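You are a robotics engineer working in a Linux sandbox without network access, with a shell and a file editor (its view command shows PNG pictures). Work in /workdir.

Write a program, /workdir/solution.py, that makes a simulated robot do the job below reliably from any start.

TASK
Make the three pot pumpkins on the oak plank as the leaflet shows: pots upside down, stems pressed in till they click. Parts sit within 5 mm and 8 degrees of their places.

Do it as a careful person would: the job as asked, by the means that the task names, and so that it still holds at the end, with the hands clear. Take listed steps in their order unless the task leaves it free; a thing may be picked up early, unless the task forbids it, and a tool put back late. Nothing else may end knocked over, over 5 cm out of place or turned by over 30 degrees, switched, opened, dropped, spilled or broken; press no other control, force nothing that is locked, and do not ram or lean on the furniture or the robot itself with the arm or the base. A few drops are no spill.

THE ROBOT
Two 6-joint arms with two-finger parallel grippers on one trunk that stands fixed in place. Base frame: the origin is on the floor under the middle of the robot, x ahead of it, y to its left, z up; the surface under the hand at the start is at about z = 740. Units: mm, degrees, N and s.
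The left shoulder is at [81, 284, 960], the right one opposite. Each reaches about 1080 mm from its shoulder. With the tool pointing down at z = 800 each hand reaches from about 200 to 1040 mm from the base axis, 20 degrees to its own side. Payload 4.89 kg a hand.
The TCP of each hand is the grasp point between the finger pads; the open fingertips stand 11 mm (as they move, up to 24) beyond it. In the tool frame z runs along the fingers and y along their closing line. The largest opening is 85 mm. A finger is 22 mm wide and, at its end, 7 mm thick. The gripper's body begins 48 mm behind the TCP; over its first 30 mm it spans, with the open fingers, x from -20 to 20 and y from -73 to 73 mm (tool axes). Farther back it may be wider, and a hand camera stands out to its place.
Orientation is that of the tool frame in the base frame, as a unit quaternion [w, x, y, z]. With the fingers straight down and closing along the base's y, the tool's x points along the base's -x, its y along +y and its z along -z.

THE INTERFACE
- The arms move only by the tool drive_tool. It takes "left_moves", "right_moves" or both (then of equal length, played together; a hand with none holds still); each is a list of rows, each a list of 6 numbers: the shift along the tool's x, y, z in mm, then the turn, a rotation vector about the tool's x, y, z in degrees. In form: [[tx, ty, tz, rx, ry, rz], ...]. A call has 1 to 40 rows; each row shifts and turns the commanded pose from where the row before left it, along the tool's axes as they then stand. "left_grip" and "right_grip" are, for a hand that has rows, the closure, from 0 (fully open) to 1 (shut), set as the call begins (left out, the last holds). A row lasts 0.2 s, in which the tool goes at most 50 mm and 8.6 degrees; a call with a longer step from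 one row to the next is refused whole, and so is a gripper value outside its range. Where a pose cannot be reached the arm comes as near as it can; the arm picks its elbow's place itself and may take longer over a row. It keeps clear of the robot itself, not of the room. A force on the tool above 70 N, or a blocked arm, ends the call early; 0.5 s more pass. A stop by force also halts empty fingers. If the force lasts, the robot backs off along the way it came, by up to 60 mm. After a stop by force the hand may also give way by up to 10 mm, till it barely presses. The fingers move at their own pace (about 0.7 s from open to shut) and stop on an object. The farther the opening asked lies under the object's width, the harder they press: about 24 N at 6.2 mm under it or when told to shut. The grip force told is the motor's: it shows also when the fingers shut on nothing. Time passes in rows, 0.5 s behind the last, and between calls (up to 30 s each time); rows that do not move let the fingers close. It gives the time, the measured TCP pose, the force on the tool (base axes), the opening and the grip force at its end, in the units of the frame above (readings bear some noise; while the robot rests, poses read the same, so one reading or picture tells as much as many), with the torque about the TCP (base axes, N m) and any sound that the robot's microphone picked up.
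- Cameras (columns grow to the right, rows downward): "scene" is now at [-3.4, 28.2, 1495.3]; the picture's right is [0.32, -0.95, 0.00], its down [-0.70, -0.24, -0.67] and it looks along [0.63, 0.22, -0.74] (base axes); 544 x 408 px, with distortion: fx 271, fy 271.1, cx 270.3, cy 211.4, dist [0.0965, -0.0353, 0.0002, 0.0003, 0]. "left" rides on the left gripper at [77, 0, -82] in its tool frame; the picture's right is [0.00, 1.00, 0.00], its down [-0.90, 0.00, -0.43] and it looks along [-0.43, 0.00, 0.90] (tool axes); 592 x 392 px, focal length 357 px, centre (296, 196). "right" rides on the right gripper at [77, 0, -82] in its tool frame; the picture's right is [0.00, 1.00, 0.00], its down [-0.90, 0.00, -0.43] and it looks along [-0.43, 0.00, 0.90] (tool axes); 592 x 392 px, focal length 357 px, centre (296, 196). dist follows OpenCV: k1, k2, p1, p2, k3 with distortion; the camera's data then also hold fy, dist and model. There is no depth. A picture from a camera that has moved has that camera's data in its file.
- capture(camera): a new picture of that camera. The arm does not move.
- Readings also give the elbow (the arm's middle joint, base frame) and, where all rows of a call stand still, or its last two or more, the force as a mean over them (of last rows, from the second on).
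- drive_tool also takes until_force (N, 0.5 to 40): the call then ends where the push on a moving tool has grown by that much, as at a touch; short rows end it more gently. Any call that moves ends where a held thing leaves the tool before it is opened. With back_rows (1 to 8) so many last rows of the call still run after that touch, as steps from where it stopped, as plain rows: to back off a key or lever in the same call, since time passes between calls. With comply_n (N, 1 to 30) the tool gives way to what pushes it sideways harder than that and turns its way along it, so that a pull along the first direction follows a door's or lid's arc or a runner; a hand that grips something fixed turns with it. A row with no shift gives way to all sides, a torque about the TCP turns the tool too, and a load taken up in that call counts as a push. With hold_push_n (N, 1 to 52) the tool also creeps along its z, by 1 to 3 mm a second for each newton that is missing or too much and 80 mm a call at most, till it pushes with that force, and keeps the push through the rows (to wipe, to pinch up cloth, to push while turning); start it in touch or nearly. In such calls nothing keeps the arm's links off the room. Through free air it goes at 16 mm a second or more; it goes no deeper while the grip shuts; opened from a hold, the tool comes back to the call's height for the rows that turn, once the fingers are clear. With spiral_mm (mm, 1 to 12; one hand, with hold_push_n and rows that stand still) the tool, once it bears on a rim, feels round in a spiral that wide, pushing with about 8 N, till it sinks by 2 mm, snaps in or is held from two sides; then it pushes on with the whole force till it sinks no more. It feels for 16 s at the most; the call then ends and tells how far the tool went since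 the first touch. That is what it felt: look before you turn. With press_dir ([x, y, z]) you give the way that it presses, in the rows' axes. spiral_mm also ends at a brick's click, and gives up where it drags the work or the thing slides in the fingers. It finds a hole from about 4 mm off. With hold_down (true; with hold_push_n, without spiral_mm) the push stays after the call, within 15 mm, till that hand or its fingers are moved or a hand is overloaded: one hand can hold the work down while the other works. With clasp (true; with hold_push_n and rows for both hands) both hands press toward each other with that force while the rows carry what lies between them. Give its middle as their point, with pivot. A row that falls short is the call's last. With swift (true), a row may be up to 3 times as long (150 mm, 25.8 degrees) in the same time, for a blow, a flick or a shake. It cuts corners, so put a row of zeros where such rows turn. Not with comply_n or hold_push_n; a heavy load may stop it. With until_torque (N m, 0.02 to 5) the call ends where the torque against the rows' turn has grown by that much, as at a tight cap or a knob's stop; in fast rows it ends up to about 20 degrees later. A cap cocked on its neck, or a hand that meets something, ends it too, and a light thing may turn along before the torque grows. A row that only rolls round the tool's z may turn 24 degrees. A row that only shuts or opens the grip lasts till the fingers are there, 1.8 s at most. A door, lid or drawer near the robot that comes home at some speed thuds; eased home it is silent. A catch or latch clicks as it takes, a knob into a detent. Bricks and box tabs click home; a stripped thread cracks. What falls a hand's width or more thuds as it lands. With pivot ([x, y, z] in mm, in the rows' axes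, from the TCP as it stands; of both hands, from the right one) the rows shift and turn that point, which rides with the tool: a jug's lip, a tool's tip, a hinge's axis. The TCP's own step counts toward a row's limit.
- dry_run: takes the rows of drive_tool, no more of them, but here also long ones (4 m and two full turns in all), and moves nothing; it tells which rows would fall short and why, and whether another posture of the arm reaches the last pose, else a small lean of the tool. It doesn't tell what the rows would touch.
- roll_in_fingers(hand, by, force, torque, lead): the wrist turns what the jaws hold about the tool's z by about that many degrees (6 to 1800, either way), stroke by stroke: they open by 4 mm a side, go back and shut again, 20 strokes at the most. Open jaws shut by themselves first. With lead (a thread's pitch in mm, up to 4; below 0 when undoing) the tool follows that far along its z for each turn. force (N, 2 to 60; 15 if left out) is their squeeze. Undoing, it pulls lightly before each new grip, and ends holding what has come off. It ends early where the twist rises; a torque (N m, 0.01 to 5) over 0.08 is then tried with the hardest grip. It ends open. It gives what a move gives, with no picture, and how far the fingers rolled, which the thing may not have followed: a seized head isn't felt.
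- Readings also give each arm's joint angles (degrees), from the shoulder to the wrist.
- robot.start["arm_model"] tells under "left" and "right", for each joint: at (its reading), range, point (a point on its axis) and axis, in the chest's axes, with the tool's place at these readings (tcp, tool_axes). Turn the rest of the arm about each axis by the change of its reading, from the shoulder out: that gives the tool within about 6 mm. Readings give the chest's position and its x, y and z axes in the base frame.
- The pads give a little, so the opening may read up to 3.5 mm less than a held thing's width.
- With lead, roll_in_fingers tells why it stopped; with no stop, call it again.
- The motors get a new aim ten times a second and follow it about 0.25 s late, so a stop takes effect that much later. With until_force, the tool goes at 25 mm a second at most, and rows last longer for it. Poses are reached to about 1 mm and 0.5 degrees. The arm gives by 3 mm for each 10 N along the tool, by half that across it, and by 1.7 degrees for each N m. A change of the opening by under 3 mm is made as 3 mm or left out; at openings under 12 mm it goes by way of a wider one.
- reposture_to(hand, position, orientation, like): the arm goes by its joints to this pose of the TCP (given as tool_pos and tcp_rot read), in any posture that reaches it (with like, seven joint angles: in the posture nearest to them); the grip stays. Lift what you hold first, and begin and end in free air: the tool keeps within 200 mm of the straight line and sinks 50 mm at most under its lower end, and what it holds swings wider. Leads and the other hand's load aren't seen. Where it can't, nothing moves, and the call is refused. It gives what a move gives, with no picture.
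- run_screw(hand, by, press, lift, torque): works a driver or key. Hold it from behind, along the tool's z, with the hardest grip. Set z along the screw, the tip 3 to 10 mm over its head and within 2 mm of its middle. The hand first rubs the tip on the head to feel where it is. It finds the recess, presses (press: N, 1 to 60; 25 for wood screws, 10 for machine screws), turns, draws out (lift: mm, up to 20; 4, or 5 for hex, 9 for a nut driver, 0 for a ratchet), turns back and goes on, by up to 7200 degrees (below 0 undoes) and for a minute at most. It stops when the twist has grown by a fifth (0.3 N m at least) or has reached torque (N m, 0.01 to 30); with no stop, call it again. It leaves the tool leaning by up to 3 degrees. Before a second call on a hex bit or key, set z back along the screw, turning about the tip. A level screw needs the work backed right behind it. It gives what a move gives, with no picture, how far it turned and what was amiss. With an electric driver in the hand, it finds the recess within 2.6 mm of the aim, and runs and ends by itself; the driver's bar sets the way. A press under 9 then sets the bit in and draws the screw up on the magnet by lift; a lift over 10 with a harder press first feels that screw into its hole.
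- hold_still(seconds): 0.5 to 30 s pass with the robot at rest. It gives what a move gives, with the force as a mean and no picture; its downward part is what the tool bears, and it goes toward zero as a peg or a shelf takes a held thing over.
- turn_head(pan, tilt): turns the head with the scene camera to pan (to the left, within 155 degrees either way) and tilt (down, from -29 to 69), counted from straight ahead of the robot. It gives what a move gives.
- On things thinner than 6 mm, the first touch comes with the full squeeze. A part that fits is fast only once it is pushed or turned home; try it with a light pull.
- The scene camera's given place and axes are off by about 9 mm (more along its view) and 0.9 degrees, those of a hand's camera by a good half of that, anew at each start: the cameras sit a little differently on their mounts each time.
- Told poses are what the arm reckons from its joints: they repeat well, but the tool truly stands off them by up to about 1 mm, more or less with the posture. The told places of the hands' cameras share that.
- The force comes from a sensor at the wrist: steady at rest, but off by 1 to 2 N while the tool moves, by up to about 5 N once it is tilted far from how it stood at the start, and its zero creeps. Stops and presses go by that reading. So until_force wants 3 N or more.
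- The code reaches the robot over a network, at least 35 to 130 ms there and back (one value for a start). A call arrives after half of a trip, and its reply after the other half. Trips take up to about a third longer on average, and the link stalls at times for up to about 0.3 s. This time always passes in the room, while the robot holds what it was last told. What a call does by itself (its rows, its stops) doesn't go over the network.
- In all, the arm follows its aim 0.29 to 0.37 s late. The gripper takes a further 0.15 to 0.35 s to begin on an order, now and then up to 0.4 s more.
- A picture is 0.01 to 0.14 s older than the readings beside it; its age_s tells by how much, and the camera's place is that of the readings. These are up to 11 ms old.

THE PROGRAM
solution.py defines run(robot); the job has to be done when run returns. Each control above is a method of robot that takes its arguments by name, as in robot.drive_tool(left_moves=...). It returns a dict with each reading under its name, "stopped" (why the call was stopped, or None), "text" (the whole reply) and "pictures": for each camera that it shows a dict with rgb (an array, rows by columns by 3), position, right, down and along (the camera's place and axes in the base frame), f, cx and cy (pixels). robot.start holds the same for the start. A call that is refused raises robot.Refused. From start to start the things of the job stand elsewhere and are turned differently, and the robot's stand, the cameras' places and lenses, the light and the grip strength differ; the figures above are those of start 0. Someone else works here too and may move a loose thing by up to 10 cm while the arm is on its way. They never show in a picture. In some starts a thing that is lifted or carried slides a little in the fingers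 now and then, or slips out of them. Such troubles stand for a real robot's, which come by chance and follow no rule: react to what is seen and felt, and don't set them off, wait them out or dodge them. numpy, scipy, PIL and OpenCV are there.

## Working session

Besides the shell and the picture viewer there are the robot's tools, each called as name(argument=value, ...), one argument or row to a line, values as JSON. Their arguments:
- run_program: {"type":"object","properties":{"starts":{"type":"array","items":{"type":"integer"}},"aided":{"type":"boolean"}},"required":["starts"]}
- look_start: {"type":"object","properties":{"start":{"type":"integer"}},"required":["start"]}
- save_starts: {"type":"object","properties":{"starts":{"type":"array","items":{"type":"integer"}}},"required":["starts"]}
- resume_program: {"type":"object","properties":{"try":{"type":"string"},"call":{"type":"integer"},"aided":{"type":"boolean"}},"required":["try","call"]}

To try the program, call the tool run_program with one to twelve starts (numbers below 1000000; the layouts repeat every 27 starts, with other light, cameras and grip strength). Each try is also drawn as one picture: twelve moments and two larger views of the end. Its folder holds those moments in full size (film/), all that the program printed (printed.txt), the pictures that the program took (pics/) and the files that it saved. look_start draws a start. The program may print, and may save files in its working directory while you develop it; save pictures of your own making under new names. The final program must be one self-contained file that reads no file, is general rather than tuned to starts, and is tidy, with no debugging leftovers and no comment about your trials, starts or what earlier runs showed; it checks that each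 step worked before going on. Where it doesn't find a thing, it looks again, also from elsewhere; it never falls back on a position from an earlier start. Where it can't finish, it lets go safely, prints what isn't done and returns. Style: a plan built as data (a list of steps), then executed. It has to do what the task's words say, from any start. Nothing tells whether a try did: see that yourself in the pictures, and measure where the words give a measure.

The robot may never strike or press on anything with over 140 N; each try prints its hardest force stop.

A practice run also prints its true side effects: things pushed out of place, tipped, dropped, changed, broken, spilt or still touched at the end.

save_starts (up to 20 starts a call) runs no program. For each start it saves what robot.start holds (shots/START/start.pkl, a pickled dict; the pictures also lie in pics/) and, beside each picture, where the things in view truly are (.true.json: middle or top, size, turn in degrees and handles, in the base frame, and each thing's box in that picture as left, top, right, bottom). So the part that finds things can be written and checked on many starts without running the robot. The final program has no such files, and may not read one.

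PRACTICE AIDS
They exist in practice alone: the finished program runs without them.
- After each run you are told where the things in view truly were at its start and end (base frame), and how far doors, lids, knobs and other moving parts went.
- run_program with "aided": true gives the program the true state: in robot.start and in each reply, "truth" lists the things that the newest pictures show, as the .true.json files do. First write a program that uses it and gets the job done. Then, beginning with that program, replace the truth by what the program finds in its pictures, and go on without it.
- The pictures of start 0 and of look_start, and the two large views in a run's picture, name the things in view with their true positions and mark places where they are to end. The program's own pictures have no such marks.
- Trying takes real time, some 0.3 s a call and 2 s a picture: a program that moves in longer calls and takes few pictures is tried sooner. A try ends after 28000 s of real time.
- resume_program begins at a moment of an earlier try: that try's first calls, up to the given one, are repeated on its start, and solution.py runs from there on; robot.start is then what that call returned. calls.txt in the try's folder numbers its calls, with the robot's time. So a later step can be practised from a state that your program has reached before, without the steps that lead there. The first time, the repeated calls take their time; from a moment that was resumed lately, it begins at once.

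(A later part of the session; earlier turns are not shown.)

```bash
cd /workdir && cat dev/p2b_kit.py dev/p3_fit.py
```

```text
# ----------------------------------------------------------------- the kit
# A part's frame is the one in which it ends up on the plank: z points up, and
# the origin lies on its axis where it bears on what is under it.

TABLE = 740.0
BOARD_TOP, RACK_TOP, PLANK_TOP = 9.0, 31.0, 18.0
POT_SPOTS = [(-335, 0, BOARD_TOP), (-225, 0, BOARD_TOP), (-128, 0, BOARD_TOP)]
COLLAR_SPOTS = [(x, -47, 17) for x in (85, 175, 265)]
LEAF_SPOTS = [(x, 34.5, 23) for x in (85, 175, 265)]
RACK_SPOTS = [(350, y, RACK_TOP) for y in (-60, 0, 60)]
BOSS_SPOTS = [(x, 0, PLANK_TOP) for x in (-98, 12, 108)]
PEG = [(0, -18.6), (3.5, -18.6), (5.5, -15.4), (5.5, 0)]

# Saturation and hue of (log R/G, log G/B) against the white table.
COLOURS = {"card": (0.32, 65), "oak": (0.53, 53), "clay": (0.66, 42), "burlap": (0.48, 59), "green": (0.82, 103),
           "yellow": (1.04, 78), "red": (0.9, 28), "bark": (0.13, 74), "cork": (0.48, 62), "glaze": (0.6, 135),
           "beech": (0.42, 60), "walnut": (0.23, 49)}


def pedestal(radius, top, pin):
    return Lathe([(0, BOARD_TOP - top), (radius, BOARD_TOP - top), (radius, 0), (4.5, 0), (4.5, pin), (0, pin)], (2, 4))


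def boss(radius):
    return Lathe([(0, 0), (radius, 0), (radius, 3.6), (radius - 2.1, 7.2), (0, 7.2)], (1, 3))


def pleats(count, radius, z, phase):
    return radius * ring(96) + (z + 1.5 * np.cos(count * np.radians(np.arange(96) * 3.75 - phase)))[:, None] * Z


def maple():
    half = np.array([(0, -13), (7.4, -13.4), (13.2, -11.1), (19.3, -8), (25.3, -5.3), (18.4, 4.1), (22.1, 7.5),
                     (25.2, 12.3), (24.8, 15.1), (28.3, 23.8), (20, 22.2), (18, 24), (9.6, 19.9), (9.2, 27.2),
                     (7.6, 32.7), (5.2, 32.5), (0, 43.1)])
    outline = np.r_[half, half[-2:0:-1] * (-1, 1)]
    return Sheet([np.c_[outline, 0.1 + (outline / (28, 43)) ** 2 @ (1.84, 4.6)]], (7.3, 1.2), 0, 1.5)


RACK = Block((334.7, -75.5, BOARD_TOP), (365.3, 75.5, RACK_TOP), [(x, y, 6.5) for x, y, _ in RACK_SPOTS])
BOARD = Group([(Block((-390, -95, 0), (390, 95, BOARD_TOP), bevel=1.2), (0, 0, 0)), (RACK, (0, 0, 0))]
              + [(pedestal(14, spot[2], 5), spot) for spot in COLLAR_SPOTS]
              + [(pedestal(12, spot[2], 4), spot) for spot in LEAF_SPOTS])
PLANK = Group([(Block((-154.5, -52.5, 0), (154.5, 52.5, PLANK_TOP), bevel=0.2), (0, 0, 0))]
              + [(boss(radius), spot) for radius, spot in zip((35.7, 28.9, 22.1), BOSS_SPOTS)])

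# top: the height at which the next part bears; period: the turn that makes no difference, 0 for any;
# rests: how the part can lie on a flat top; colours: points on it with the hue that they show;
# stands: the board's spots that hold it upright; lookalikes: moves after which it looks much the same;
# sure: the merit of a fit above which nothing else is taken for it.
SURE = 0.31
Kind = namedtuple("Kind", "shape top period grasps rests colours stands lookalikes sure",
                  defaults=((), (np.eye(4),), SURE))


def grounded(shape, T):
    """The pose turned like T, with the shape's middle over the origin and its lowest point at z = 0."""
    points = apply(T, shape.skin(1.5))
    return shift(*-apply(T, shape.box.mean(0))[:2], -points[:, 2].min()) @ T


def lying(shape, pitch):
    return grounded(shape, turn(Y, 90 - pitch))


def pot(rim, band, shoulder, base, height, mouth, floor):
    shape = Lathe([(mouth, 0), (rim - 0.7, 0), (rim, 0.7), (rim - 0.8, band), (shoulder, band),
                   (base + 0.15, height - 0.8), (base - 0.7, height), (6.25, height), (6.25, height - 5.5),
                   (floor, height - 5.5)], (0, 3, 6, 7, 8))
    inward = unit((floor - mouth, 0, height - 5.5))
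    chord = np.sqrt((mouth + band * inward[0] / inward[2]) ** 2 - (PAD_WIDTH / 2) ** 2)
    wall = np.array([(rim - 0.8 + chord) / 2, 0, band])
    grasps = jaws(wall + (11 - fingertip(10)) * inward, inward, np.cross(Y, inward), rim - 0.8 - chord, 16, 0)
    for tilt, (share, cost) in itertools.product(range(0, 80, 10), ((0.56, 0), (0.64, 0.7), (0.72, 1.8))):
        z = share * height
        width = 2 * np.interp(z, (band, height), (shoulder, base))
        along = turn(Y, -tilt)[:3, :3] @ -Z
        lowest = z * Z + np.sin(np.radians(tilt)) * (12 * along + PAD_WIDTH / 2 * np.cross(along, Y))
        grasps += jaws(lowest - fingertip(width) * along, along, Y, width, 20, cost)
    pitch = -np.degrees(np.arctan2(rim - 0.8 - base, height - 0.8 - band))
    return Kind(shape, height, 0, grasps, [shift(z=height) @ turn(X, 180), np.eye(4), lying(shape, pitch)],
                [("clay", shape.skin(14))])


def collar():
    shape = Sheet([pleats(14, 26.8, 1.6, 9), pleats(12, 24.4, 5.8, 1)], (7.6, 5.5), 1.5, 5.0)
    grasps = [grasp for way, tilt, (dip, cost) in itertools.product(ring(24)[:12], range(-50, 60, 10), ((6, 0), (4, 0.6), (1.2, 4)))
              for grasp in pinches((0, 0, 1.6), way, tilt, 53.6, dip, cost=cost)]
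    return Kind(shape, 8.0, 180, grasps, [np.eye(4)], [("burlap", 17 * ring(24) + 5.5 * Z)], COLLAR_SPOTS)


def leaf(colour):
    lines = (((0, 23.8, 3.3), X, 56.6, 0), ((0, 15, 2.4), Y, 56.3, 1.5))
    grasps = [grasp for (point, way, width, extra), tilt, (dip, cost) in
              itertools.product(lines, range(-55, 60, 5), ((9, 0), (6, 0.6), (2.2, 4)))
              for grasp in pinches(np.array(point), way, tilt, width, dip, cost=cost + extra)]
    blade = np.array([(x, y, 1.5) for x, y in ((0, 12), (0, 20), (0, 28), (8, 12), (16, 17), (13, 8), (13, -2), (17, -4))])
    return Kind(maple(), 1.5, 360, grasps, [np.eye(4)], [(colour, np.r_[blade, blade * (-1, 1, 1)])],
                LEAF_SPOTS + COLLAR_SPOTS)


def stem(shape, peg, colour, waist, radius, pitch, period=0):
    """waist: the height at which it is held, radius: its radius there."""
    middle, ends = shape.bent(np.array([waist * Z]))[0], shape.box[:, 2]
    grasps = []
    for way, tilt in itertools.product(ring(24 if period else 1), (0, 15, 30, 40, 50, 60, 75, 90)):
        along = np.sin(np.radians(tilt)) * way - np.cos(np.radians(tilt)) * Z
        low = np.radians(np.clip(tilt + pitch, 35, 90))
        clear = min(7, (radius - 1.8 - PAD_WIDTH / 2 * np.cos(low)) / np.sin(low))
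        for depth, slack, cost in ((8, 16, 0), (clear, 16, 0.4), (clear, 6, 1.6), (min(clear, 2.5), 6, 3)):
            if tilt + pitch > 35 or depth == 8:
                grasps += jaws(middle + (depth - fingertip(2 * radius)) * along, along, np.cross(Z, way), 2 * radius,
                               slack, cost)
    for way, (depth, cost) in itertools.product(ring(12 if period else 1), ((4, 5), (0.5, 7))):
        grasps += jaws(ends.mean() * Z + (depth - fingertip(np.ptp(ends))) * way, way, Z, np.ptp(ends), 10, cost)
    spine = shape.bent(np.linspace((19 if pitch else 5) * Z, (ends[1] - 5) * Z, 3))
    body = (spine[:, None] + 0.45 * radius * ring(4)).reshape(-1, 3)
    chord = np.diff(shape.bent(ends[:, None] * Z), axis=0)[0]
    rolls = [shift(*middle) @ turn(chord, roll) @ shift(*-middle) for roll in range(0, period or 1, 90)]
    return Kind(shape, 0, period, grasps, [lying(shape, pitch)],
                [(peg, np.linspace(-14 * Z, -5 * Z, 3)), (colour, body)], RACK_SPOTS, rolls)


TWIG = Lathe(PEG + [(9.3, 0), (8.9, 6), (8.1, 24), (7.6, 41.2), (0, 41.2)], (1, 4, 7),
             [(z, 4.1 * (z / 41.2) ** 2) for z in np.linspace(0, 41.2, 8)])
CORK = Lathe(PEG + [(10.1, 0), (10.5, 0.5), (10.6, 34.8), (9.8, 35.6), (0, 35.6)], (1, 4, 7))
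KNOB = Lathe(PEG + [(10.8, 0), (10.8, 2.9), (8.9, 4.4), (6.1, 7.1), (5.7, 13.5), (9.2, 17.2), (14.8, 20.3), (15.9, 25),
                    (13.4, 28.2), (8.3, 32), (0, 34)], (1, 4))


def slab(shape, colour, top):
    (left, near, _), (right, far, _) = shape.box
    face = np.array([(x, y, top) for x in np.linspace(left + 15, right - 15, 14) for y in (near + 10, far - 10)])
    return Kind(shape, top, 360, [], [np.eye(4)], [(colour, face)], (),
                [turn(Z, flip) @ shift(x) for flip in (0, 180) for x in (0, -12, 12)])


KINDS = {
    "board": slab(BOARD, "card", BOARD_TOP),
    "plank": slab(PLANK, "oak", PLANK_TOP),
    "large pot": pot(45.8, 18.7, 42.6, 27.8, 82, 40.2, 24),
    "middle pot": pot(38.8, 15.9, 35.4, 24, 70, 33.4, 19),
    "little pot": pot(31.8, 13, 28.4, 20.9, 58, 26.6, 16),
    **dict.fromkeys(("first collar", "second collar", "third collar"), collar()),
    "green leaf": leaf("green"),
    "yellow leaf": leaf("yellow"),
    "red leaf": leaf("red"),
    "birch stem": stem(TWIG, "beech", "bark", 19, 8.3, 0, period=360),
    "cork stem": stem(CORK, "beech", "cork", 17, 10.5, 0)._replace(sure=0.45),
    "knob stem": stem(KNOB, "walnut", "glaze", 23.5, 15.7, 12),
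}

STOCK = dict(zip(list(KINDS)[2:], POT_SPOTS + COLLAR_SPOTS + LEAF_SPOTS))
# ------------------------------------------------------------------ vision

def sample(image, pixels):
    flat = pixels.reshape(-1, 2).astype(np.float32)
    padded = np.r_[flat, np.zeros((-len(flat) % 1024, 2), np.float32)].reshape(-1, 1024, 2)
    values = cv2.remap(image, padded, None, cv2.INTER_LINEAR, borderMode=cv2.BORDER_REPLICATE)
    return values.reshape(-1, *image.shape[2:])[:len(flat)].reshape(pixels.shape[:-1] + image.shape[2:])


class View:
    """A picture of a hand camera, with the tool's pose and opening when it was taken."""
    EDGE_WEIGHTS = np.float32([[0.3, 0.5, 0.2], [0.9, -0.9, 0], [0.35, 0.35, -0.7]])

    def __init__(self, picture, arm):
        axes = Rotation.from_matrix(np.array([picture[k] for k in ("right", "down", "along")]).T)
        self.told = pose(picture["position"], axes.as_matrix())
        self.tool = self.told @ inv(MOUNT)
        self.arm, self.gap, self.rgb = arm, arm.gap, picture["rgb"]
        self.focal, self.centre = picture["f"], np.array([picture["cx"], picture["cy"]]) - 0.5
        self.smooth = cv2.GaussianBlur(np.float32(self.rgb), (0, 0), 0.7)
        self.channels = cv2.transform(self.smooth, self.EDGE_WEIGHTS)
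        logs = np.log(self.smooth + 6)
        self.chroma = logs[..., :2] - logs[..., 1:]
        white = self.chroma[(norm(self.chroma, axis=-1) < 0.16) & (self.smooth[..., 1] > 140)]
        self.chroma -= np.median(white, 0) if len(white) > 3000 else np.float32((0.03, 0.02))

    @property
    def pose(self):
        return self.told @ self.arm.correction

    def project(self, points):
        local = apply(inv(self.pose), points)
        return local[..., :2] / np.maximum(local[..., 2:], 1) * self.focal + self.centre

    def rays(self, pixels):
        return unit(np.c_[(pixels - self.centre) / self.focal, np.ones(len(pixels))])

    def covers(self, pixels, border=4):
        return ((pixels > border) & (pixels < 2 * self.centre - border)).all(-1)

    def sees(self, points, solids=()):
        """Which points lie in the picture, hidden neither by the fingers nor by the solids."""
        seen = self.covers(self.project(points))
        way = self.pose[:3, 3] - points[seen]
        steps = np.cumsum(np.linspace(1.2, 3.5, 50))[:, None, None]
        free = nearest(solids, points[seen] + steps * unit(way)).min(0, initial=np.inf) > -0.45
        steps = np.linspace(50, 140, 31)[:, None, None]
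        near_lens = self.pose[:3, 3] - np.minimum(steps, norm(way, axis=1)[:, None]) * unit(way)
        seen[seen] = free & (nearest([(fingers(round(self.gap)), self.tool)], near_lens).min(0, initial=np.inf) > 1.0)
        return seen

    def likeness(self, colour, pixels):
        """How much the pixels look like a colour, from 0 to 1."""
        saturation, hue = COLOURS[colour]
        off = sample(self.chroma, pixels) @ turn(Z, hue)[:2, :2] - (saturation, 0)
        return np.exp(-0.5 * ((off / (0.04 + 0.15 * saturation, 0.035 + 0.07 * saturation)) ** 2).sum(-1))

    def edge_maps(self, slack):
        """For eight directions, how clear an edge across it lies within slack pixels."""
        dx, dy = (cv2.Sobel(self.channels, cv2.CV_32F, *order) / 4 for order in ((1, 0), (0, 1)))
        light = cv2.blur(self.channels[..., 0], (7, 7)) + 30
        change = np.array([norm(x * dx + y * dy, axis=-1) / light for x, y, _ in np.float32(ring(16)[:8])])
        change = np.maximum(change - np.roll(change, 4, 0), 0)
        return maximum_filter(change / (change + 0.07), (1, 2 * slack + 1, 2 * slack + 1))

    def outline(self, shape, T, solids, step):
        """Visible edge points of a posed shape, their pixels and the edges' normals in the picture."""
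        points, ways = shape.edges(apply(inv(T), self.pose[:3, 3]), step)
        points, ways = apply(T, points), ways @ T[:3, :3].T
        seen = self.sees(points, [(shape, T), *solids])
        points, ways = points[seen], ways[seen]
        pixels = self.project(points)
        return points, pixels, unit(self.project(points + ways * 0.1) - pixels)[:, ::-1] * (1, -1)

    def contrast(self, pixels, normals, reach):
        """Relative change of colour across edges, every half pixel within reach of them."""
        offsets = np.arange(-reach - 1, reach + 1.25, 0.5)
        lines = pixels[:, None] + offsets[:, None] * normals[:, None]
        aside = 1.2 * normals[:, None, ::-1] * (1, -1)
        colours = sum(sample(self.channels, lines + k * aside) for k in (-1, 0, 1)) / 3
        change = norm(colours[:, 4:] - colours[:, :-4], axis=-1)
        light = cv2.blur(colours[:, 2:-2, 0], (13, 1))
        return offsets[2:-2], change, change / (light + 30)

    def match(self, pixels, normals, spread):
        """For each model edge the offset of the likeliest edge in the picture, and its strength."""
        offsets, change, relative = self.contrast(pixels, normals, int(2.5 * spread) + 2)
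        left, middle, right = change[:, :-2], change[:, 1:-1], change[:, 2:]
        strength = relative[:, 1:-1] / (relative[:, 1:-1] + 0.07)
        merit = ((middle >= left) & (middle > right)) * strength * np.exp(-0.5 * (offsets[1:-1] / spread) ** 2)
        best = np.arange(len(pixels)), merit.argmax(1)
        fine = 0.25 * (right[best] - left[best]) / np.maximum(2 * middle[best] - left[best] - right[best], 1e-6)
        return offsets[1:-1][best[1]] + np.clip(fine, -0.25, 0.25), strength[best] * (merit[best] > 0.02)


Fit = namedtuple("Fit", "pose merit points")


def fit(shape, guess, views, doubt, solids, frame, reach):
    """Moves a shape till its edges meet those in the views.

    doubt: how far (mm) and how turned (degrees) the guess may be along the axes of frame;
    reach: how many pixels off the edges are looked for at first.
    """
    middle = apply(guess, shape.box.mean(0))
    about = pose(middle, frame)
    step = float(np.clip(round(norm(np.ptp(shape.box, axis=0)) / 45), 1.5, 6))
    doubt, six, T = np.array(doubt, float), np.zeros(6), guess
    for spread in np.maximum(reach * 0.72 ** np.arange(8), 1.2):
        rows, gaps, strengths = [], [], []
        for view in views:
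            points, pixels, normals = view.outline(shape, T, solids, step)
            if len(points) < 6:
                continue
            arm = points - apply(T, shape.box.mean(0))
            motions = [np.tile(axis, (len(points), 1)) for axis in frame.T]
            motions += [np.radians(np.cross(axis, arm)) for axis in frame.T]
            rows.append(np.array([((view.project(points + 0.1 * m) - pixels) * normals).sum(1) * 10 for m in motions]).T)
            gap, strength = view.match(pixels, normals, spread)
            gaps.append(gap)
            strengths.append(strength)
        if not rows:
            return Fit(guess, 0.0, 0)
        J, gap, strength = np.vstack(rows), np.hstack(gaps), np.hstack(strengths)
        move = np.zeros(6)
        for _ in range(4):
            weight = 0.5 * strength ** 2 / (1 + ((gap - J @ move) / (0.6 * spread)) ** 2)
            information = J.T @ (weight[:, None] * J) + np.diag(doubt ** -2)
            move = np.linalg.solve(information, J.T @ (weight * gap) - six / doubt ** 2)
        six += move
        T = about @ twist(six) @ inv(about) @ guess
    return Fit(T, float(np.mean(strength * np.exp(-0.5 * (gap - J @ move) ** 2))), len(gap))


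def agreement(kind, T, views, solids=()):
    """How well the colours of a posed part are those in the views, from 0 to 1."""
    shares = []
    for colour, points in kind.colours:
        points = apply(T, points)
        values = [view.likeness(colour, view.project(points))[view.sees(points, solids)] for view in views]
        if sum(map(len, values)):
            shares.append(np.hstack(values).mean())
    return float(np.prod(shares) ** (1 / len(shares))) if shares else 0.0


def proposals(kind, view, floor, known):
    """Scored poses in which a part may be lying in a view.

    floor gives the height of the top under points; known holds the skins of things whose edges are explained.
    """
    size = norm(np.ptp(kind.shape.box, axis=0))
    step, eye = np.clip(size / 30, 3, 10), view.pose[:3, 3]
    ground = np.stack(np.meshgrid(*[np.arange(-600, 600, step)] * 2, [0]), -1).reshape(-1, 3) + (*eye[:2], TABLE)
    ground = ground[view.covers(view.project(ground)) & (norm(ground - eye, axis=1) < 1.9 * (eye[2] - TABLE))]
    ground[:, 2] = floor(ground)
    tiles = (view.project(ground) // 200) @ (1, 10)
    maps = view.edge_maps(int(np.ceil(0.6 * step * view.focal / (eye[2] - TABLE))))
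    explained = np.zeros(maps.shape[1:], np.uint8)
    for skin in known:
        cv2.fillConvexPoly(explained, cv2.convexHull(np.int32(np.clip(view.project(skin), -2000, 2000))), 1)
    maps[:, explained > 0] *= 0.3
    found = []
    for rest in kind.rests:
        upright = kind.period == 0 and abs(rest[2, 2]) > 0.99
        for azimuth in [0] if upright else np.arange(0, 360, min(10, 230 * step / size)):
            T, hues = turn(Z, azimuth) @ rest, np.ones(len(ground))
            kept = np.arange(len(ground))
            for colour, points in kind.colours:
                pixels = view.project(ground[kept, None] + apply(T, points[::1 + len(points) // 15]))
                hues[kept] *= (view.likeness(colour, pixels) * view.covers(pixels)).mean(1) ** (1 / len(kind.colours))
                kept = kept[hues[kept] > 0.3]
            kept = kept[np.argsort(-hues[kept])[:800]]
            for tile in np.unique(tiles[kept]):
                here = kept[tiles[kept] == tile]
                points, ways = kind.shape.edges(apply(inv(T), eye - ground[here].mean(0)), np.clip(round(size / 20), 3, 12))
                points, ways = apply(T, points), ways @ T[:3, :3].T
                middle = ground[here].mean(0) + points
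                along = view.project(middle + ways) - view.project(middle)
                bins = np.round(np.arctan2(along[:, 0], -along[:, 1]) * 8 / np.pi).astype(int) % 8
                pixels = view.project(ground[here, None] + points)
                inside = view.covers(pixels)
                column, row = np.moveaxis((pixels * inside[..., None] + 0.5).astype(int), -1, 0)
                scores = ((maps[bins, row, column] * inside).mean(1)) * hues[here] ** 0.5
                found += [(scores[i], shift(*ground[here[i]]) @ T) for i in np.argsort(-scores)[:2]]
    return found
```

```bash
cd /workdir && cat dev/p3b_calib.py dev/p4_arm.py dev/p5_bench.py
```

```text
def calibrate(arm, views):
    """Finds how a camera truly sits on its hand: rays to one feature from two views have to meet."""
    sift, features, pairs = cv2.SIFT_create(contrastThreshold=0.015), [], []
    for view in views:
        grey = cv2.resize(cv2.cvtColor(view.rgb, cv2.COLOR_RGB2GRAY), None, fx=2, fy=2, interpolation=cv2.INTER_CUBIC)
        keys, looks = sift.detectAndCompute(grey, None)
        features.append((view.rays((cv2.KeyPoint_convert(keys) - 0.75) / 2), looks))
    for i, j in itertools.combinations(range(len(views)), 2):
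        pairs += [(i, j, *features[i][0][best.queryIdx], *features[j][0][best.trainIdx])
                  for best, second in cv2.BFMatcher().knnMatch(features[i][1], features[j][1], k=2)
                  if best.distance < 0.75 * second.distance]
    pairs = np.reshape(pairs, (-1, 8))
    told = np.array([view.told for view in views])

    def meet(six):
        first, second = ((told @ twist(six))[pairs[:, k].astype(int)] for k in (0, 1))
        a = np.einsum("nij,nj->ni", first[:, :3, :3], pairs[:, 2:5])
        b = np.einsum("nij,nj->ni", second[:, :3, :3], pairs[:, 5:8])
        across, between = np.cross(a, b), second[:, :3, 3] - first[:, :3, 3]
        sine = norm(across, axis=1) + 1e-9
        height = first[:, 2, 3] + a[:, 2] * (np.cross(between, b) * across).sum(1) / sine ** 2 - TABLE
        return (between * across).sum(1) / sine, (height > -20) & (height < 160) & (sine > 0.12)

    six = np.zeros(6)
    for limit in (12, 3, 1.5):
        misses, sound = meet(six)
        sound &= abs(misses) < limit
        if sound.sum() < 60:
            return False
        six = least_squares(lambda x: meet(x)[0][sound], six, loss="soft_l1", f_scale=0.3).x
    arm.correction = twist(six)
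    note("calibrated", arm.name, six, sound.sum(), np.median(abs(meet(six)[0][sound])).round(2))  # DEV
    return True


# ---------------------------------------------------------------- the arms

class Stuck(Exception):
    """Something cannot be found, reached or done."""


class Mishap(Exception):
    """Something went otherwise than planned; a fresh look and a new plan may mend it."""


def pointing(azimuth, tilt):
    """The tool pointing down, then tilted toward the azimuth; its camera is on the other side."""
    return turn(Z, azimuth) @ turn(Y, 180 - tilt)


class Arm:
    """An arm with its kinematics, its commanded pose, its camera's correction and its load."""

    def __init__(self, robot, name):
        self.robot, self.name, self.side = robot, name, 1 if name == "left" else -1
        model = robot.start["arm_model"][name]
        points, axes = np.array(model["point"]), np.array(model["axis"])
        self.base = points[0] + robot.start["chest position"]
        self.upper, self.fore = (norm(np.cross(points[b] - points[a], axes[1])) for a, b in ((1, 3), (3, 4)))
        self.offset = abs((points[6] - points[0]) @ axes[1])
        self.wrist = abs((points[6] - points[5]) @ axes[5])
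        self.reach = abs((model["tcp"] - points[5]) @ axes[6])
        self.limits = np.delete(np.array(model["range"]), 2, 0)
        self.reading = robot.start
        self.aim = self.tool
        self.home = shift(500, 560 * self.side, 1120) @ pointing(0, 0)
        self.correction = np.eye(4)
        self.held = self.grip = self.grasp = None

    @property
    def tool(self):
        w, *vector = self.reading[self.name + "_tcp_rot"]
        return pose(self.reading[self.name + "_tool_pos"], Rotation.from_quat([*vector, w]).as_matrix())

    @property
    def gap(self):
        return float(np.clip(self.reading[self.name + "_finger_gap"], 0, WIDEST))

    @property
    def at_home(self):
        return norm(self.aim[:3, 3] - self.home[:3, 3]) < 5

    def forward(self, joints):
        """Tool poses, and the elbow and the three wrist joints, for rows of joint angles."""
        q = np.radians(joints)[:, :, None]
        out = np.cos(q[:, 0]) * X - self.side * np.sin(q[:, 0]) * Y
        aside = self.side * np.cross(Z, out)
        forearm = q[:, 1] + q[:, 2]
        tilt = q[:, 3] - forearm
        ahead, down = np.cos(tilt) * out + np.sin(tilt) * Z, np.sin(tilt) * out - np.cos(tilt) * Z
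        links = np.stack([self.upper * (np.sin(q[:, 1]) * out + np.cos(q[:, 1]) * Z),
                          self.fore * (np.sin(forearm) * out + np.cos(forearm) * Z),
                          -self.offset * aside, self.wrist * ahead], 1)
        places = self.base + np.cumsum(links, 1)
        z = np.sin(q[:, 4]) * down - np.cos(q[:, 4]) * aside
        x = -np.cos(q[:, 5]) * ahead - self.side * np.sin(q[:, 5]) * np.cross(ahead, z)
        tools = np.tile(np.eye(4), (len(q), 1, 1))
        tools[:, :3] = np.stack([x, np.cross(z, x), z, places[:, 3] + self.reach * z], -1)
        return tools, places

    def inverse(self, tools):
        """Joint angles, elbow up, for tool poses; NaN out of reach."""
        x, z = tools[:, :3, 0], tools[:, :3, 2]
        wrist = tools[:, :3, 3] - self.reach * z - self.base
        with np.errstate(invalid="ignore"):
            pan = np.arctan2(wrist[:, 1], wrist[:, 0]) + self.side * np.arcsin(self.offset / norm(wrist[:, :2], axis=1))
            out = np.c_[np.cos(pan), np.sin(pan), 0 * pan]
            tilt = np.arctan2((z * out).sum(1), -z[:, 2])
            ahead = np.cos(tilt)[:, None] * out + np.sin(tilt)[:, None] * Z
            r, h = (wrist * out).sum(1) - self.wrist * np.cos(tilt), wrist[:, 2] - self.wrist * np.sin(tilt)
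            elbow = np.arccos((r * r + h * h - self.upper ** 2 - self.fore ** 2) / (2 * self.upper * self.fore))
            lift = np.arctan2(r, h) - np.arctan2(self.fore * np.sin(elbow), self.upper + self.fore * np.cos(elbow))
            yaw = np.arccos(-self.side * (z * np.cross(Z, out)).sum(1))
        roll = np.arctan2(-self.side * (x * np.cross(ahead, z)).sum(1), -(x * ahead).sum(1))
        return np.degrees(np.c_[-self.side * pan, lift, elbow, tilt + lift + elbow, yaw, roll])

    def strain(self, tools):
        """A cost for poses near the joints' ends, stretched out or with the camera at the forearm; infinite beyond."""
        joints = self.inverse(tools)
        places = self.forward(joints)[1]
        forearm, away = unit(places[:, 0] - places[:, 1]), tools[:, :3] @ (84, 0, -94, 1) - places[:, 1]
        apart = norm(away - np.maximum((away * forearm).sum(1, keepdims=True), 0) * forearm, axis=1)
        spare = np.minimum(joints - self.limits[:, 0], self.limits[:, 1] - joints) - (2, 2, 10, 2, 2, 2)
        spare[:, 4] = 62 - abs(joints[:, 4] - 90)
        spare = np.c_[spare, apart - 90]
        cost = ((1 - np.clip(spare / (6, 6, 30, 6, 6, 6, 30), 0, 1)) ** 2).sum(1) * 2
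        return np.where((spare > 0).all(1), cost, np.inf)

    def room(self, tools, gap, solids, load=None):
        """For each tool pose, how much room the arm, the hand and some points that it carries have to spare."""
        points, kept = hand_points(round(gap))
        if load is not None:
            points, kept = np.r_[points, load], np.r_[kept, np.zeros(len(load))]
        points = points @ tools[:, :3, :3].transpose(0, 2, 1) + tools[:, None, :3, 3]
        places = self.forward(self.inverse(tools))[1]
        balls = np.concatenate([places, (places[:, 1:] + places[:, :-1]) / 2], 1)
        links = nearest(solids, balls, 100.0) - (80, 68, 68, 68, 62, 55, 55)
        return np.minimum((nearest(solids, points, 20.0) - kept).min(1), links.min(1))

    def swing(self, start, end, level, straighten):
        """Close poses through which the joints turn evenly from one pose to another.

        level keeps the TCP from dipping; straighten unbends the wrist midway, so that the camera clears the forearm.
        """
        first, last = self.inverse(np.array([start, end]))
        joints = np.linspace(first, last, int(abs(last - first).max() * 2) + 8)
        if straighten and abs(last - first)[5] > 30:
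            joints[:, 4] -= 0.6 * (joints[:, 4] - 90) * np.sin(np.linspace(0, np.pi, len(joints)))
        tools = self.forward(joints)[0]
        if level:
            tools[:, 2, 3] = np.linspace(start[2, 3], end[2, 3], len(tools))
        return tools

    def drive(self, poses, gap=None, **options):
        """One row to each pose in turn; tells whether the arm got through without a stop."""
        if gap is not None:
            options[self.name + "_grip"] = float(np.clip(1 - gap / WIDEST, 0, 1))
        for first in range(0, len(poses), 40):
            way = [self.aim, *poses[first:first + 40]]
            rows = [untwist(inv(a) @ b).round(4).tolist() for a, b in zip(way, way[1:])]
            self.reading = self.robot.drive_tool(**{self.name + "_moves": rows}, **options)
            note_drive(self, way, options)  # DEV
            self.aim = way[-1]
            if self.reading["stopped"]:
                line = np.vstack([straight(a, b, 20) for a, b in zip(way, way[1:])])
                misses = norm(line[:, :3, 3] - self.tool[:3, 3], axis=1)
                self.aim = line[misses.argmin()] if "until_force" in options and misses.min() < 3 else self.tool
            if self.held and self.gap < 0.5 * self.grasp.width:
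                thing, self.held = self.held, None
                thing.pose = None
                thing.last = self.tool[:3, 3]
                raise Mishap(f"the {thing.name} slipped out of the fingers")
            if self.reading["stopped"]:
                return False
        return True

    def slide(self, target, step=20.0, **options):
        """A straight move in rows of at most step mm."""
        change = untwist(inv(self.aim) @ target)
        count = int(max(norm(change[:3]) / step, norm(change[3:]) / 5)) + 1
        return self.drive(straight(self.aim, target, count)[1:], **options)

    def open(self, gap):
        self.drive([self.aim], gap)


def paced(path, pace):
    """Picks from closely spaced poses those for rows that start and end gently; pace 1 is the fastest allowed."""
    steps = inv(path[:-1]) @ path[1:]
    turned = np.degrees(Rotation.from_matrix(steps[:, :3, :3]).magnitude())
    rows = np.r_[0, np.cumsum(np.maximum(norm(steps[:, :3, 3], axis=1) / 47, turned / 8.1) + 1e-9)] / pace
    count = int(np.ceil(rows[-1] + 1))
    speeds = np.r_[0.5, np.ones(count - 2), 0.5] if count > 2 else np.ones(count)
    at = np.interp(np.cumsum(speeds) / speeds.sum() * rows[-1], rows, np.arange(len(path)))
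    before = np.minimum(at.astype(int), len(steps) - 1)
    return np.array([path[i] @ twist(untwist(steps[i]) * (t - i)) for i, t in zip(before, at)])


# --------------------------------------------------------------- the bench

class Thing:
    """A part of the kit and where it was last seen."""

    def __init__(self, name):
        self.name, self.kind, self.pose, self.last = name, KINDS[name], None, None
        self.shape, self.failed = self.kind.shape, []
        self.skin = self.shape.skin(6 if self.kind.grasps else 30)

    @property
    def middle(self):
        return apply(self.pose, self.shape.box.mean(0))

    def spot(self, offset):
        return self.pose @ shift(*offset)


TABLE_TOP = Block((-1500, -2000, TABLE - 300), (3000, 2000, TABLE))
UNSEEN = Block((-1500, -2000, TABLE), (3000, 2000, TABLE + 130))
LEAFLET = Block((0, -900, 0), (400, 900, 290))
BACK_ROW = Group([(Block(low, high), (0, 0, 0)) for low, high in (
    ((-20, 225, 0), (400, 900, 45)), ((-30, 400, 0), (400, 900, 125)), ((15, -900, 0), (400, -380, 70)))])
IDLE_HAND = Block((-190, -190, -30), (130, 190, 450))
RISES = (0, 45, 110, 200)
MANNERS = list(itertools.product((True, False), (False, True)))

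# Views that cover the kit and suit a calibration: x and y along the board, distance, the tool's azimuth and tilt.
SURVEY = {"left": [(-230, 20, 330, 0, -25), (-120, 50, 280, 60, 10), (0, 110, 280, 0, 15), (30, 110, 280, -75, 10),
                   (60, 120, 270, 165, -20), (170, 50, 280, 75, 5), (260, 0, 320, -30, -25), (170, 20, 250, -120, 0)],
          "right": [(220, 0, 320, 0, -25), (180, 60, 280, 80, 15), (290, 70, 280, 0, 15), (400, -30, 320, 10, -25),
                    (390, 70, 270, 160, -20), (350, 0, 270, -80, 10), (360, -50, 270, 100, 10), (240, -70, 250, -130, 0)]}


def best(fits):
    return max(fits, key=lambda result: result.merit)


def is_level(T, degrees):
    return abs(T[2, 2]) > np.cos(np.radians(degrees))


def levelled(T, kind):
    """The pose with its z set plumb by a turn about the part's middle."""
    plumb, middle = np.sign(T[2, 2]) * Z, apply(T, kind.shape.box.mean(0))
    return shift(*middle) @ turn(np.cross(T[:3, 2], plumb), angle(T[:3, 2], plumb)) @ shift(*-middle) @ T


class Bench:
    """What is known of the table, and moving and looking above it."""

    def __init__(self, robot):
        self.robot = robot
        self.arms = [Arm(robot, name) for name in ("left", "right")]
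        self.things = {name: Thing(name) for name in KINDS}
        self.board, self.plank = self.things["board"], self.things["plank"]
        self.surroundings = [(UNSEEN, np.eye(4))]

    def fence(self):
        """Keeps the hands off the leaflet behind the plank and off the tools beside it."""
        ahead = shift(*self.plank.pose[:2, 3], TABLE) @ turn(Z, wrap(heading(self.plank.pose[:3, 1]), 180))
        self.surroundings = [(TABLE_TOP, np.eye(4)), (BACK_ROW, ahead), (LEAFLET, ahead @ shift(60) @ turn(Y, 32))]

    def placed(self, *without):
        """The things that stand on the table, as (shape, pose) pairs."""
        loads = [arm.held for arm in self.arms]
        return [(thing.shape, thing.pose) for thing in self.things.values()
                if thing.pose is not None and thing not in without and thing not in loads]

    def obstacles(self, arm, *without):
        idle = [(IDLE_HAND, shift(*other.home[:3, 3])) for other in self.arms if other is not arm]
        return self.placed(*without) + self.surroundings + idle

    def room(self, arm, tools, gap):
        load = apply(arm.grip, arm.held.skin) if arm.held else None
        return arm.room(tools, gap, self.obstacles(arm), load)

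    def route(self, arm, target, gap):
        """Free stretches from where the arm is to the target, the lowest first; None if there are none."""
        def room(tools):
            return np.min([self.room(arm, tools, g) for g in {round(arm.gap), round(gap)}], 0)

        def raised(tool, rise):
            inward = unit((arm.base - tool[:3, 3]) * (1, 1, 0))
            options = np.array([shift(*(rise * (Z + pull * inward))) @ tool for pull in (0, 0.4, 0.8)])
            return options[arm.strain(options).argmin()]

        ends = np.array([arm.aim, target])
        at_ends, cheapest = room(ends), (np.inf, None)
        for rises, manner in itertools.product(sorted(itertools.product(RISES, RISES), key=sum), MANNERS):
            if sum(rises) / 60 >= cheapest[0]:
                break
            corners = [ends[0], *[raised(end, rise) for end, rise in zip(ends, rises) if rise], ends[1]]
            if np.isnan(arm.inverse(np.array(corners))).any():
                continue
            stretches = [arm.swing(a, b, *manner) for a, b in zip(corners, corners[1:])]
            tools = np.vstack([paced(stretch, 0.3) for stretch in stretches])
            from_ends = norm(tools[:, None, :3, 3] - ends[:, :3, 3], axis=-1)
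            if np.isinf(arm.strain(tools[from_ends[:, 0] > 25])).any():
                continue
            wanted, rooms = np.minimum((at_ends + 0.08 * from_ends).min(1), 11) - 1.5, room(tools)
            if (rooms > np.minimum(wanted - 2, 3)).all():
                cost = sum(rises) / 60 + max((wanted - rooms).max(), 0)
                cheapest = min(cheapest, (cost, stretches), key=lambda way: way[0])
        return cheapest[1]

    def travel(self, arm, target, gap=None):
        """Takes the hand to a pose in free air, after sending the other hand out of the way."""
        for other in self.arms:
            if other is not arm and target is not arm.home and not other.at_home:
                self.travel(other, other.home, None if other.held else WIDEST)
        for _ in range(3):
            stretches = self.route(arm, target, arm.gap if gap is None else gap)
            if stretches is None:
                break
            rows = [paced(stretch, 0.75 if arm.held else 1.0) for stretch in stretches]
            through = arm.drive(np.vstack([np.r_[row, row[-1:]] for row in rows]), gap)
            miss = untwist(inv(target) @ arm.tool)
            if through and norm(miss[:3]) < 3 and norm(miss[3:]) < 2:
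                return
            arm.aim = arm.tool
        raise Stuck(f"the {arm.name} hand found no free way")

    def capture(self, arm):
        view = View(self.robot.capture(camera=arm.name)["pictures"][arm.name], arm)
        note_view(self, view)  # DEV
        return view

    def look(self, arm, point, distance, wanted):
        """Takes a picture of a point with the tool turned as nearly as wanted; None where the arm can't."""
        turns = np.array([pointing(azimuth, tilt) for azimuth in range(0, 360, 15) for tilt in range(-55, 50, 10)])
        cameras = turns @ MOUNT
        tools = turns.copy()
        sights = cameras[:, :3, :3] @ unit((0, -0.33 if arm.held else -0.08, 1))
        tools[:, :3, 3] = point - distance * sights - cameras[:, :3, 3]
        costs = arm.strain(tools) + np.degrees(Rotation.from_matrix(turns[:, :3, :3] @ wanted[:3, :3].T).magnitude()) / 20
        gap = arm.gap if arm.held else WIDEST
        for i in np.argsort(costs)[:np.isfinite(costs).sum()]:
            if self.room(arm, tools[i:i + 1], gap)[0] > 10 and self.route(arm, tools[i], gap):
                self.travel(arm, tools[i], None if arm.held else gap)
                return self.capture(arm)
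        return None

    def inspect(self, point, distance, sides=(-60, 60)):
        """Views of a point from several sides, by the hand that is best placed for it."""
        for arm in sorted(self.arms, key=lambda arm: norm((point - arm.base)[:2]) + 150 * arm.at_home):
            views = [self.look(arm, point, distance, pointing(side, 5)) for side in sides]
            if all(views):
                return views
        return []

    def floor(self, points):
        """The height of the table, the board or the plank under each point."""
        heights = np.full(len(points), TABLE)
        for slab in (self.board, self.plank):
            if slab.pose is not None:
                over = (abs(apply(inv(slab.pose), points)[:, :2]) < slab.shape.box[1, :2]).all(1)
                heights[over] = TABLE + slab.kind.top
        return heights

    def judge(self, thing, guess, views, doubt, frame, reach):
        """Fits a thing near a guess; the merit tells how well edges and colours bear the pose out."""
        solids = self.placed(thing) + [(arm.held.shape, arm.tool @ arm.grip) for arm in self.arms
                                       if arm.held not in (None, thing)]
        result = fit(thing.shape, guess, views, doubt, solids, frame, reach)
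        return result._replace(merit=result.merit * agreement(thing.kind, result.pose, views, solids) ** 0.5)

    def settle(self, thing, guess, views, play, spin=None):
        """Fits a thing that stands or lies, near a guess that may be off by play mm and by spin degrees."""
        lying = not is_level(guess, 15)
        if not thing.kind.grasps:
            doubt = (play, play, 0.7, 0.1, 0.1, play / 4)
        elif is_level(guess, 0.5):
            doubt = (play, play, play / 2, 0.1, 0.1, spin or 3 * play)
        else:
            doubt = (play, play, play, 3 * play, 3 * play, spin or 3 * play)
        result = self.judge(thing, guess, views, doubt, guess[:3, :3], 1.5 + play)
        return result._replace(pose=self.bedded(thing, result.pose)) if lying else result

    def bedded(self, thing, T):
        """The pose of a lying part, raised or lowered by a little till it just touches what is under it."""
        points = apply(T, thing.shape.skin(2))
        underside = points[points[:, 2] < np.percentile(points[:, 2], 30)]
        gap = nearest([(TABLE_TOP, np.eye(4)), *self.placed(thing)], underside).min()
        return shift(z=-np.clip(gap, -1.5, 0.7)) @ T

    def recognise(self, thing, guess, views, play):
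        """The best fit near a guess, trying look-alike poses; a part stands level unless it clearly leans."""
        kind = thing.kind
        spin = 40 if kind.grasps and len(kind.lookalikes) > 1 else None
        guesses = [guess @ move for move in kind.lookalikes]
        if not is_level(guess, 15):
            return best(self.settle(thing, T, views, play, spin) for T in guesses)
        level = best(self.settle(thing, levelled(T, kind), views, play, spin) for T in guesses)
        if not kind.grasps:
            return level
        leaning = self.judge(thing, guess, views, (play, play, play, 6, 6, 3 * play), guess[:3, :3], 1.5 + play)
        return leaning if leaning.merit > 1.12 * level.merit else level

    def search(self, thing, views):
        """The fit of a thing, anywhere in the views, that they bear out best."""
        floor = self.floor if thing.kind.grasps else lambda points: TABLE
        others, tried, fits = self.placed(thing), [], []
        known = [apply(T, (RACK if shape is BOARD else shape).skin(10)) for shape, T in others if shape is not PLANK]
        found = sorted((pair for view in views for pair in proposals(thing.kind, view, floor, known)), key=lambda f: -f[0])
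        for _, guess in found:
            ends = apply(guess, thing.shape.box * (Z if thing.kind.grasps else X))
            if any(norm(ends - old, axis=1).max() < 9 for old in tried):
                continue
            if np.mean(nearest(others, apply(guess, thing.skin)) < -3) > 0.2:
                continue
            if any(shape is thing.shape and norm(T[:3, 3] - guess[:3, 3]) < 30 for shape, T in others):
                continue
            tried.append(ends)
            fits.append(self.settle(thing, guess, views, 4))
            note("    try", round(_, 2), apply(guess, thing.shape.box.mean(0)), round(fits[-1].merit, 2), fits[-1].points)  # DEV
            if len(tried) == 8:
                break
        return self.recognise(thing, best(fits).pose, views, 4) if fits else Fit(None, 0.0, 0)

    def measure(self, thing, guess):
        """Looks closely at where a thing is thought to be, and takes down its pose if it is there."""
        size = norm(np.ptp(thing.shape.box, axis=0))
        all_round = thing.kind.stands is RACK_SPOTS and thing.kind.period and is_level(guess, 15)
        thing.last = apply(guess, thing.shape.box.mean(0))
        views = self.inspect(thing.last, min(150 + 0.6 * size, 430), (-135, -45, 45, 135) if all_round else (-60, 60))
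        result = self.recognise(thing, guess, views, 3)
        note_fit("measure", thing, result)  # DEV
        if result.merit < thing.kind.sure:
            result = self.search(thing, views)
            note_fit("search near", thing, result)  # DEV
        thing.pose = result.pose if result.merit > thing.kind.sure else None
        return thing.pose is not None

    def find(self, thing):
        """Measures a thing where it was last seen; if it is gone, searches the table from there outward."""
        if thing.pose is not None and self.measure(thing, thing.pose):
            return
        last = self.board.middle if thing.last is None else thing.last
        spots = [self.board.spot((x, y, 0))[:3, 3] for x in (-330, -110, 110, 330, 520) for y in (-40, 170)]
        for spot in [last * (1, 1, 0) + TABLE * Z] + sorted(spots, key=lambda spot: norm(spot - last)):
            result = self.search(thing, self.inspect(spot, 350))
            note_fit("search", thing, result)  # DEV
            if result.merit > 0.75 * thing.kind.sure and self.measure(thing, result.pose):
                return
        raise Stuck(f"the {thing.name} was not found")

    def survey(self):
        """Finds the board and the plank, calibrates both cameras on the way and finds the parts."""
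        left, right = self.arms
        for x in (710, 850, 580):
            views = [self.look(arm, np.array([x, y, TABLE]), 530, pointing(0, 0)) for arm, y in ((right, 70), (left, 280))]
            fits = [self.search(slab, list(filter(None, views))) for slab in (self.board, self.plank)]
            note_fit("first", self.board, fits[0]); note_fit("first", self.plank, fits[1])  # DEV
            if min(result.merit for result in fits) > 0.5 * SURE:
                break
        else:
            raise Stuck("the board and the plank were not found")
        self.board.pose, self.plank.pose = (result.pose for result in fits)
        self.fence()
        across = shift(*self.board.pose[:2, 3], TABLE) @ turn(Z, wrap(heading(self.board.pose[:3, 1]), 180) - 90)
        views = []
        for arm in self.arms:
            own = []
            for extra in (0, 30, -30):
                own += filter(None, (self.look(arm, apply(across, (x, y, 10)), distance, pointing(azimuth + extra, tilt))
                                     for x, y, distance, azimuth, tilt in SURVEY[arm.name]))
                if calibrate(arm, own):
                    break
            views += own
        self.take_stock(views)

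    def take_stock(self, views):
        """Fits the slabs, then the parts that belong on the board's spots, then searches for the others."""
        for slab in (self.board, self.plank):
            slab.pose = self.recognise(slab, self.settle(slab, slab.pose, views, 10).pose, views, 4).pose
        self.fence()
        stock = {self.things[name]: shift(*spot) @ KINDS[name].rests[0] for name, spot in STOCK.items()}
        self.board.pose = max((self.board.pose @ turn(Z, flip) for flip in (0, 180)),
                              key=lambda T: sum(agreement(thing.kind, T @ at, views) for thing, at in stock.items()))
        for thing, at in stock.items():
            thing.pose = self.board.pose @ at
        result = self.settle(self.board, self.board.pose, views, 3)
        self.board.pose = result.pose
        note_fit("stock", self.board, result); note_fit("stock", self.plank, self.settle(self.plank, self.plank.pose, views, 1))  # DEV
        for thing in self.things.values():
            if thing.kind.grasps:
                result = self.settle(thing, thing.pose, views, 2) if thing in stock else self.search(thing, views[-8:])
                thing.pose = result.pose if result.merit > thing.kind.sure else None
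                note_fit("stock", thing, result)  # DEV
        for thing in self.things.values():
            if thing.pose is None:
                self.find(thing)
```

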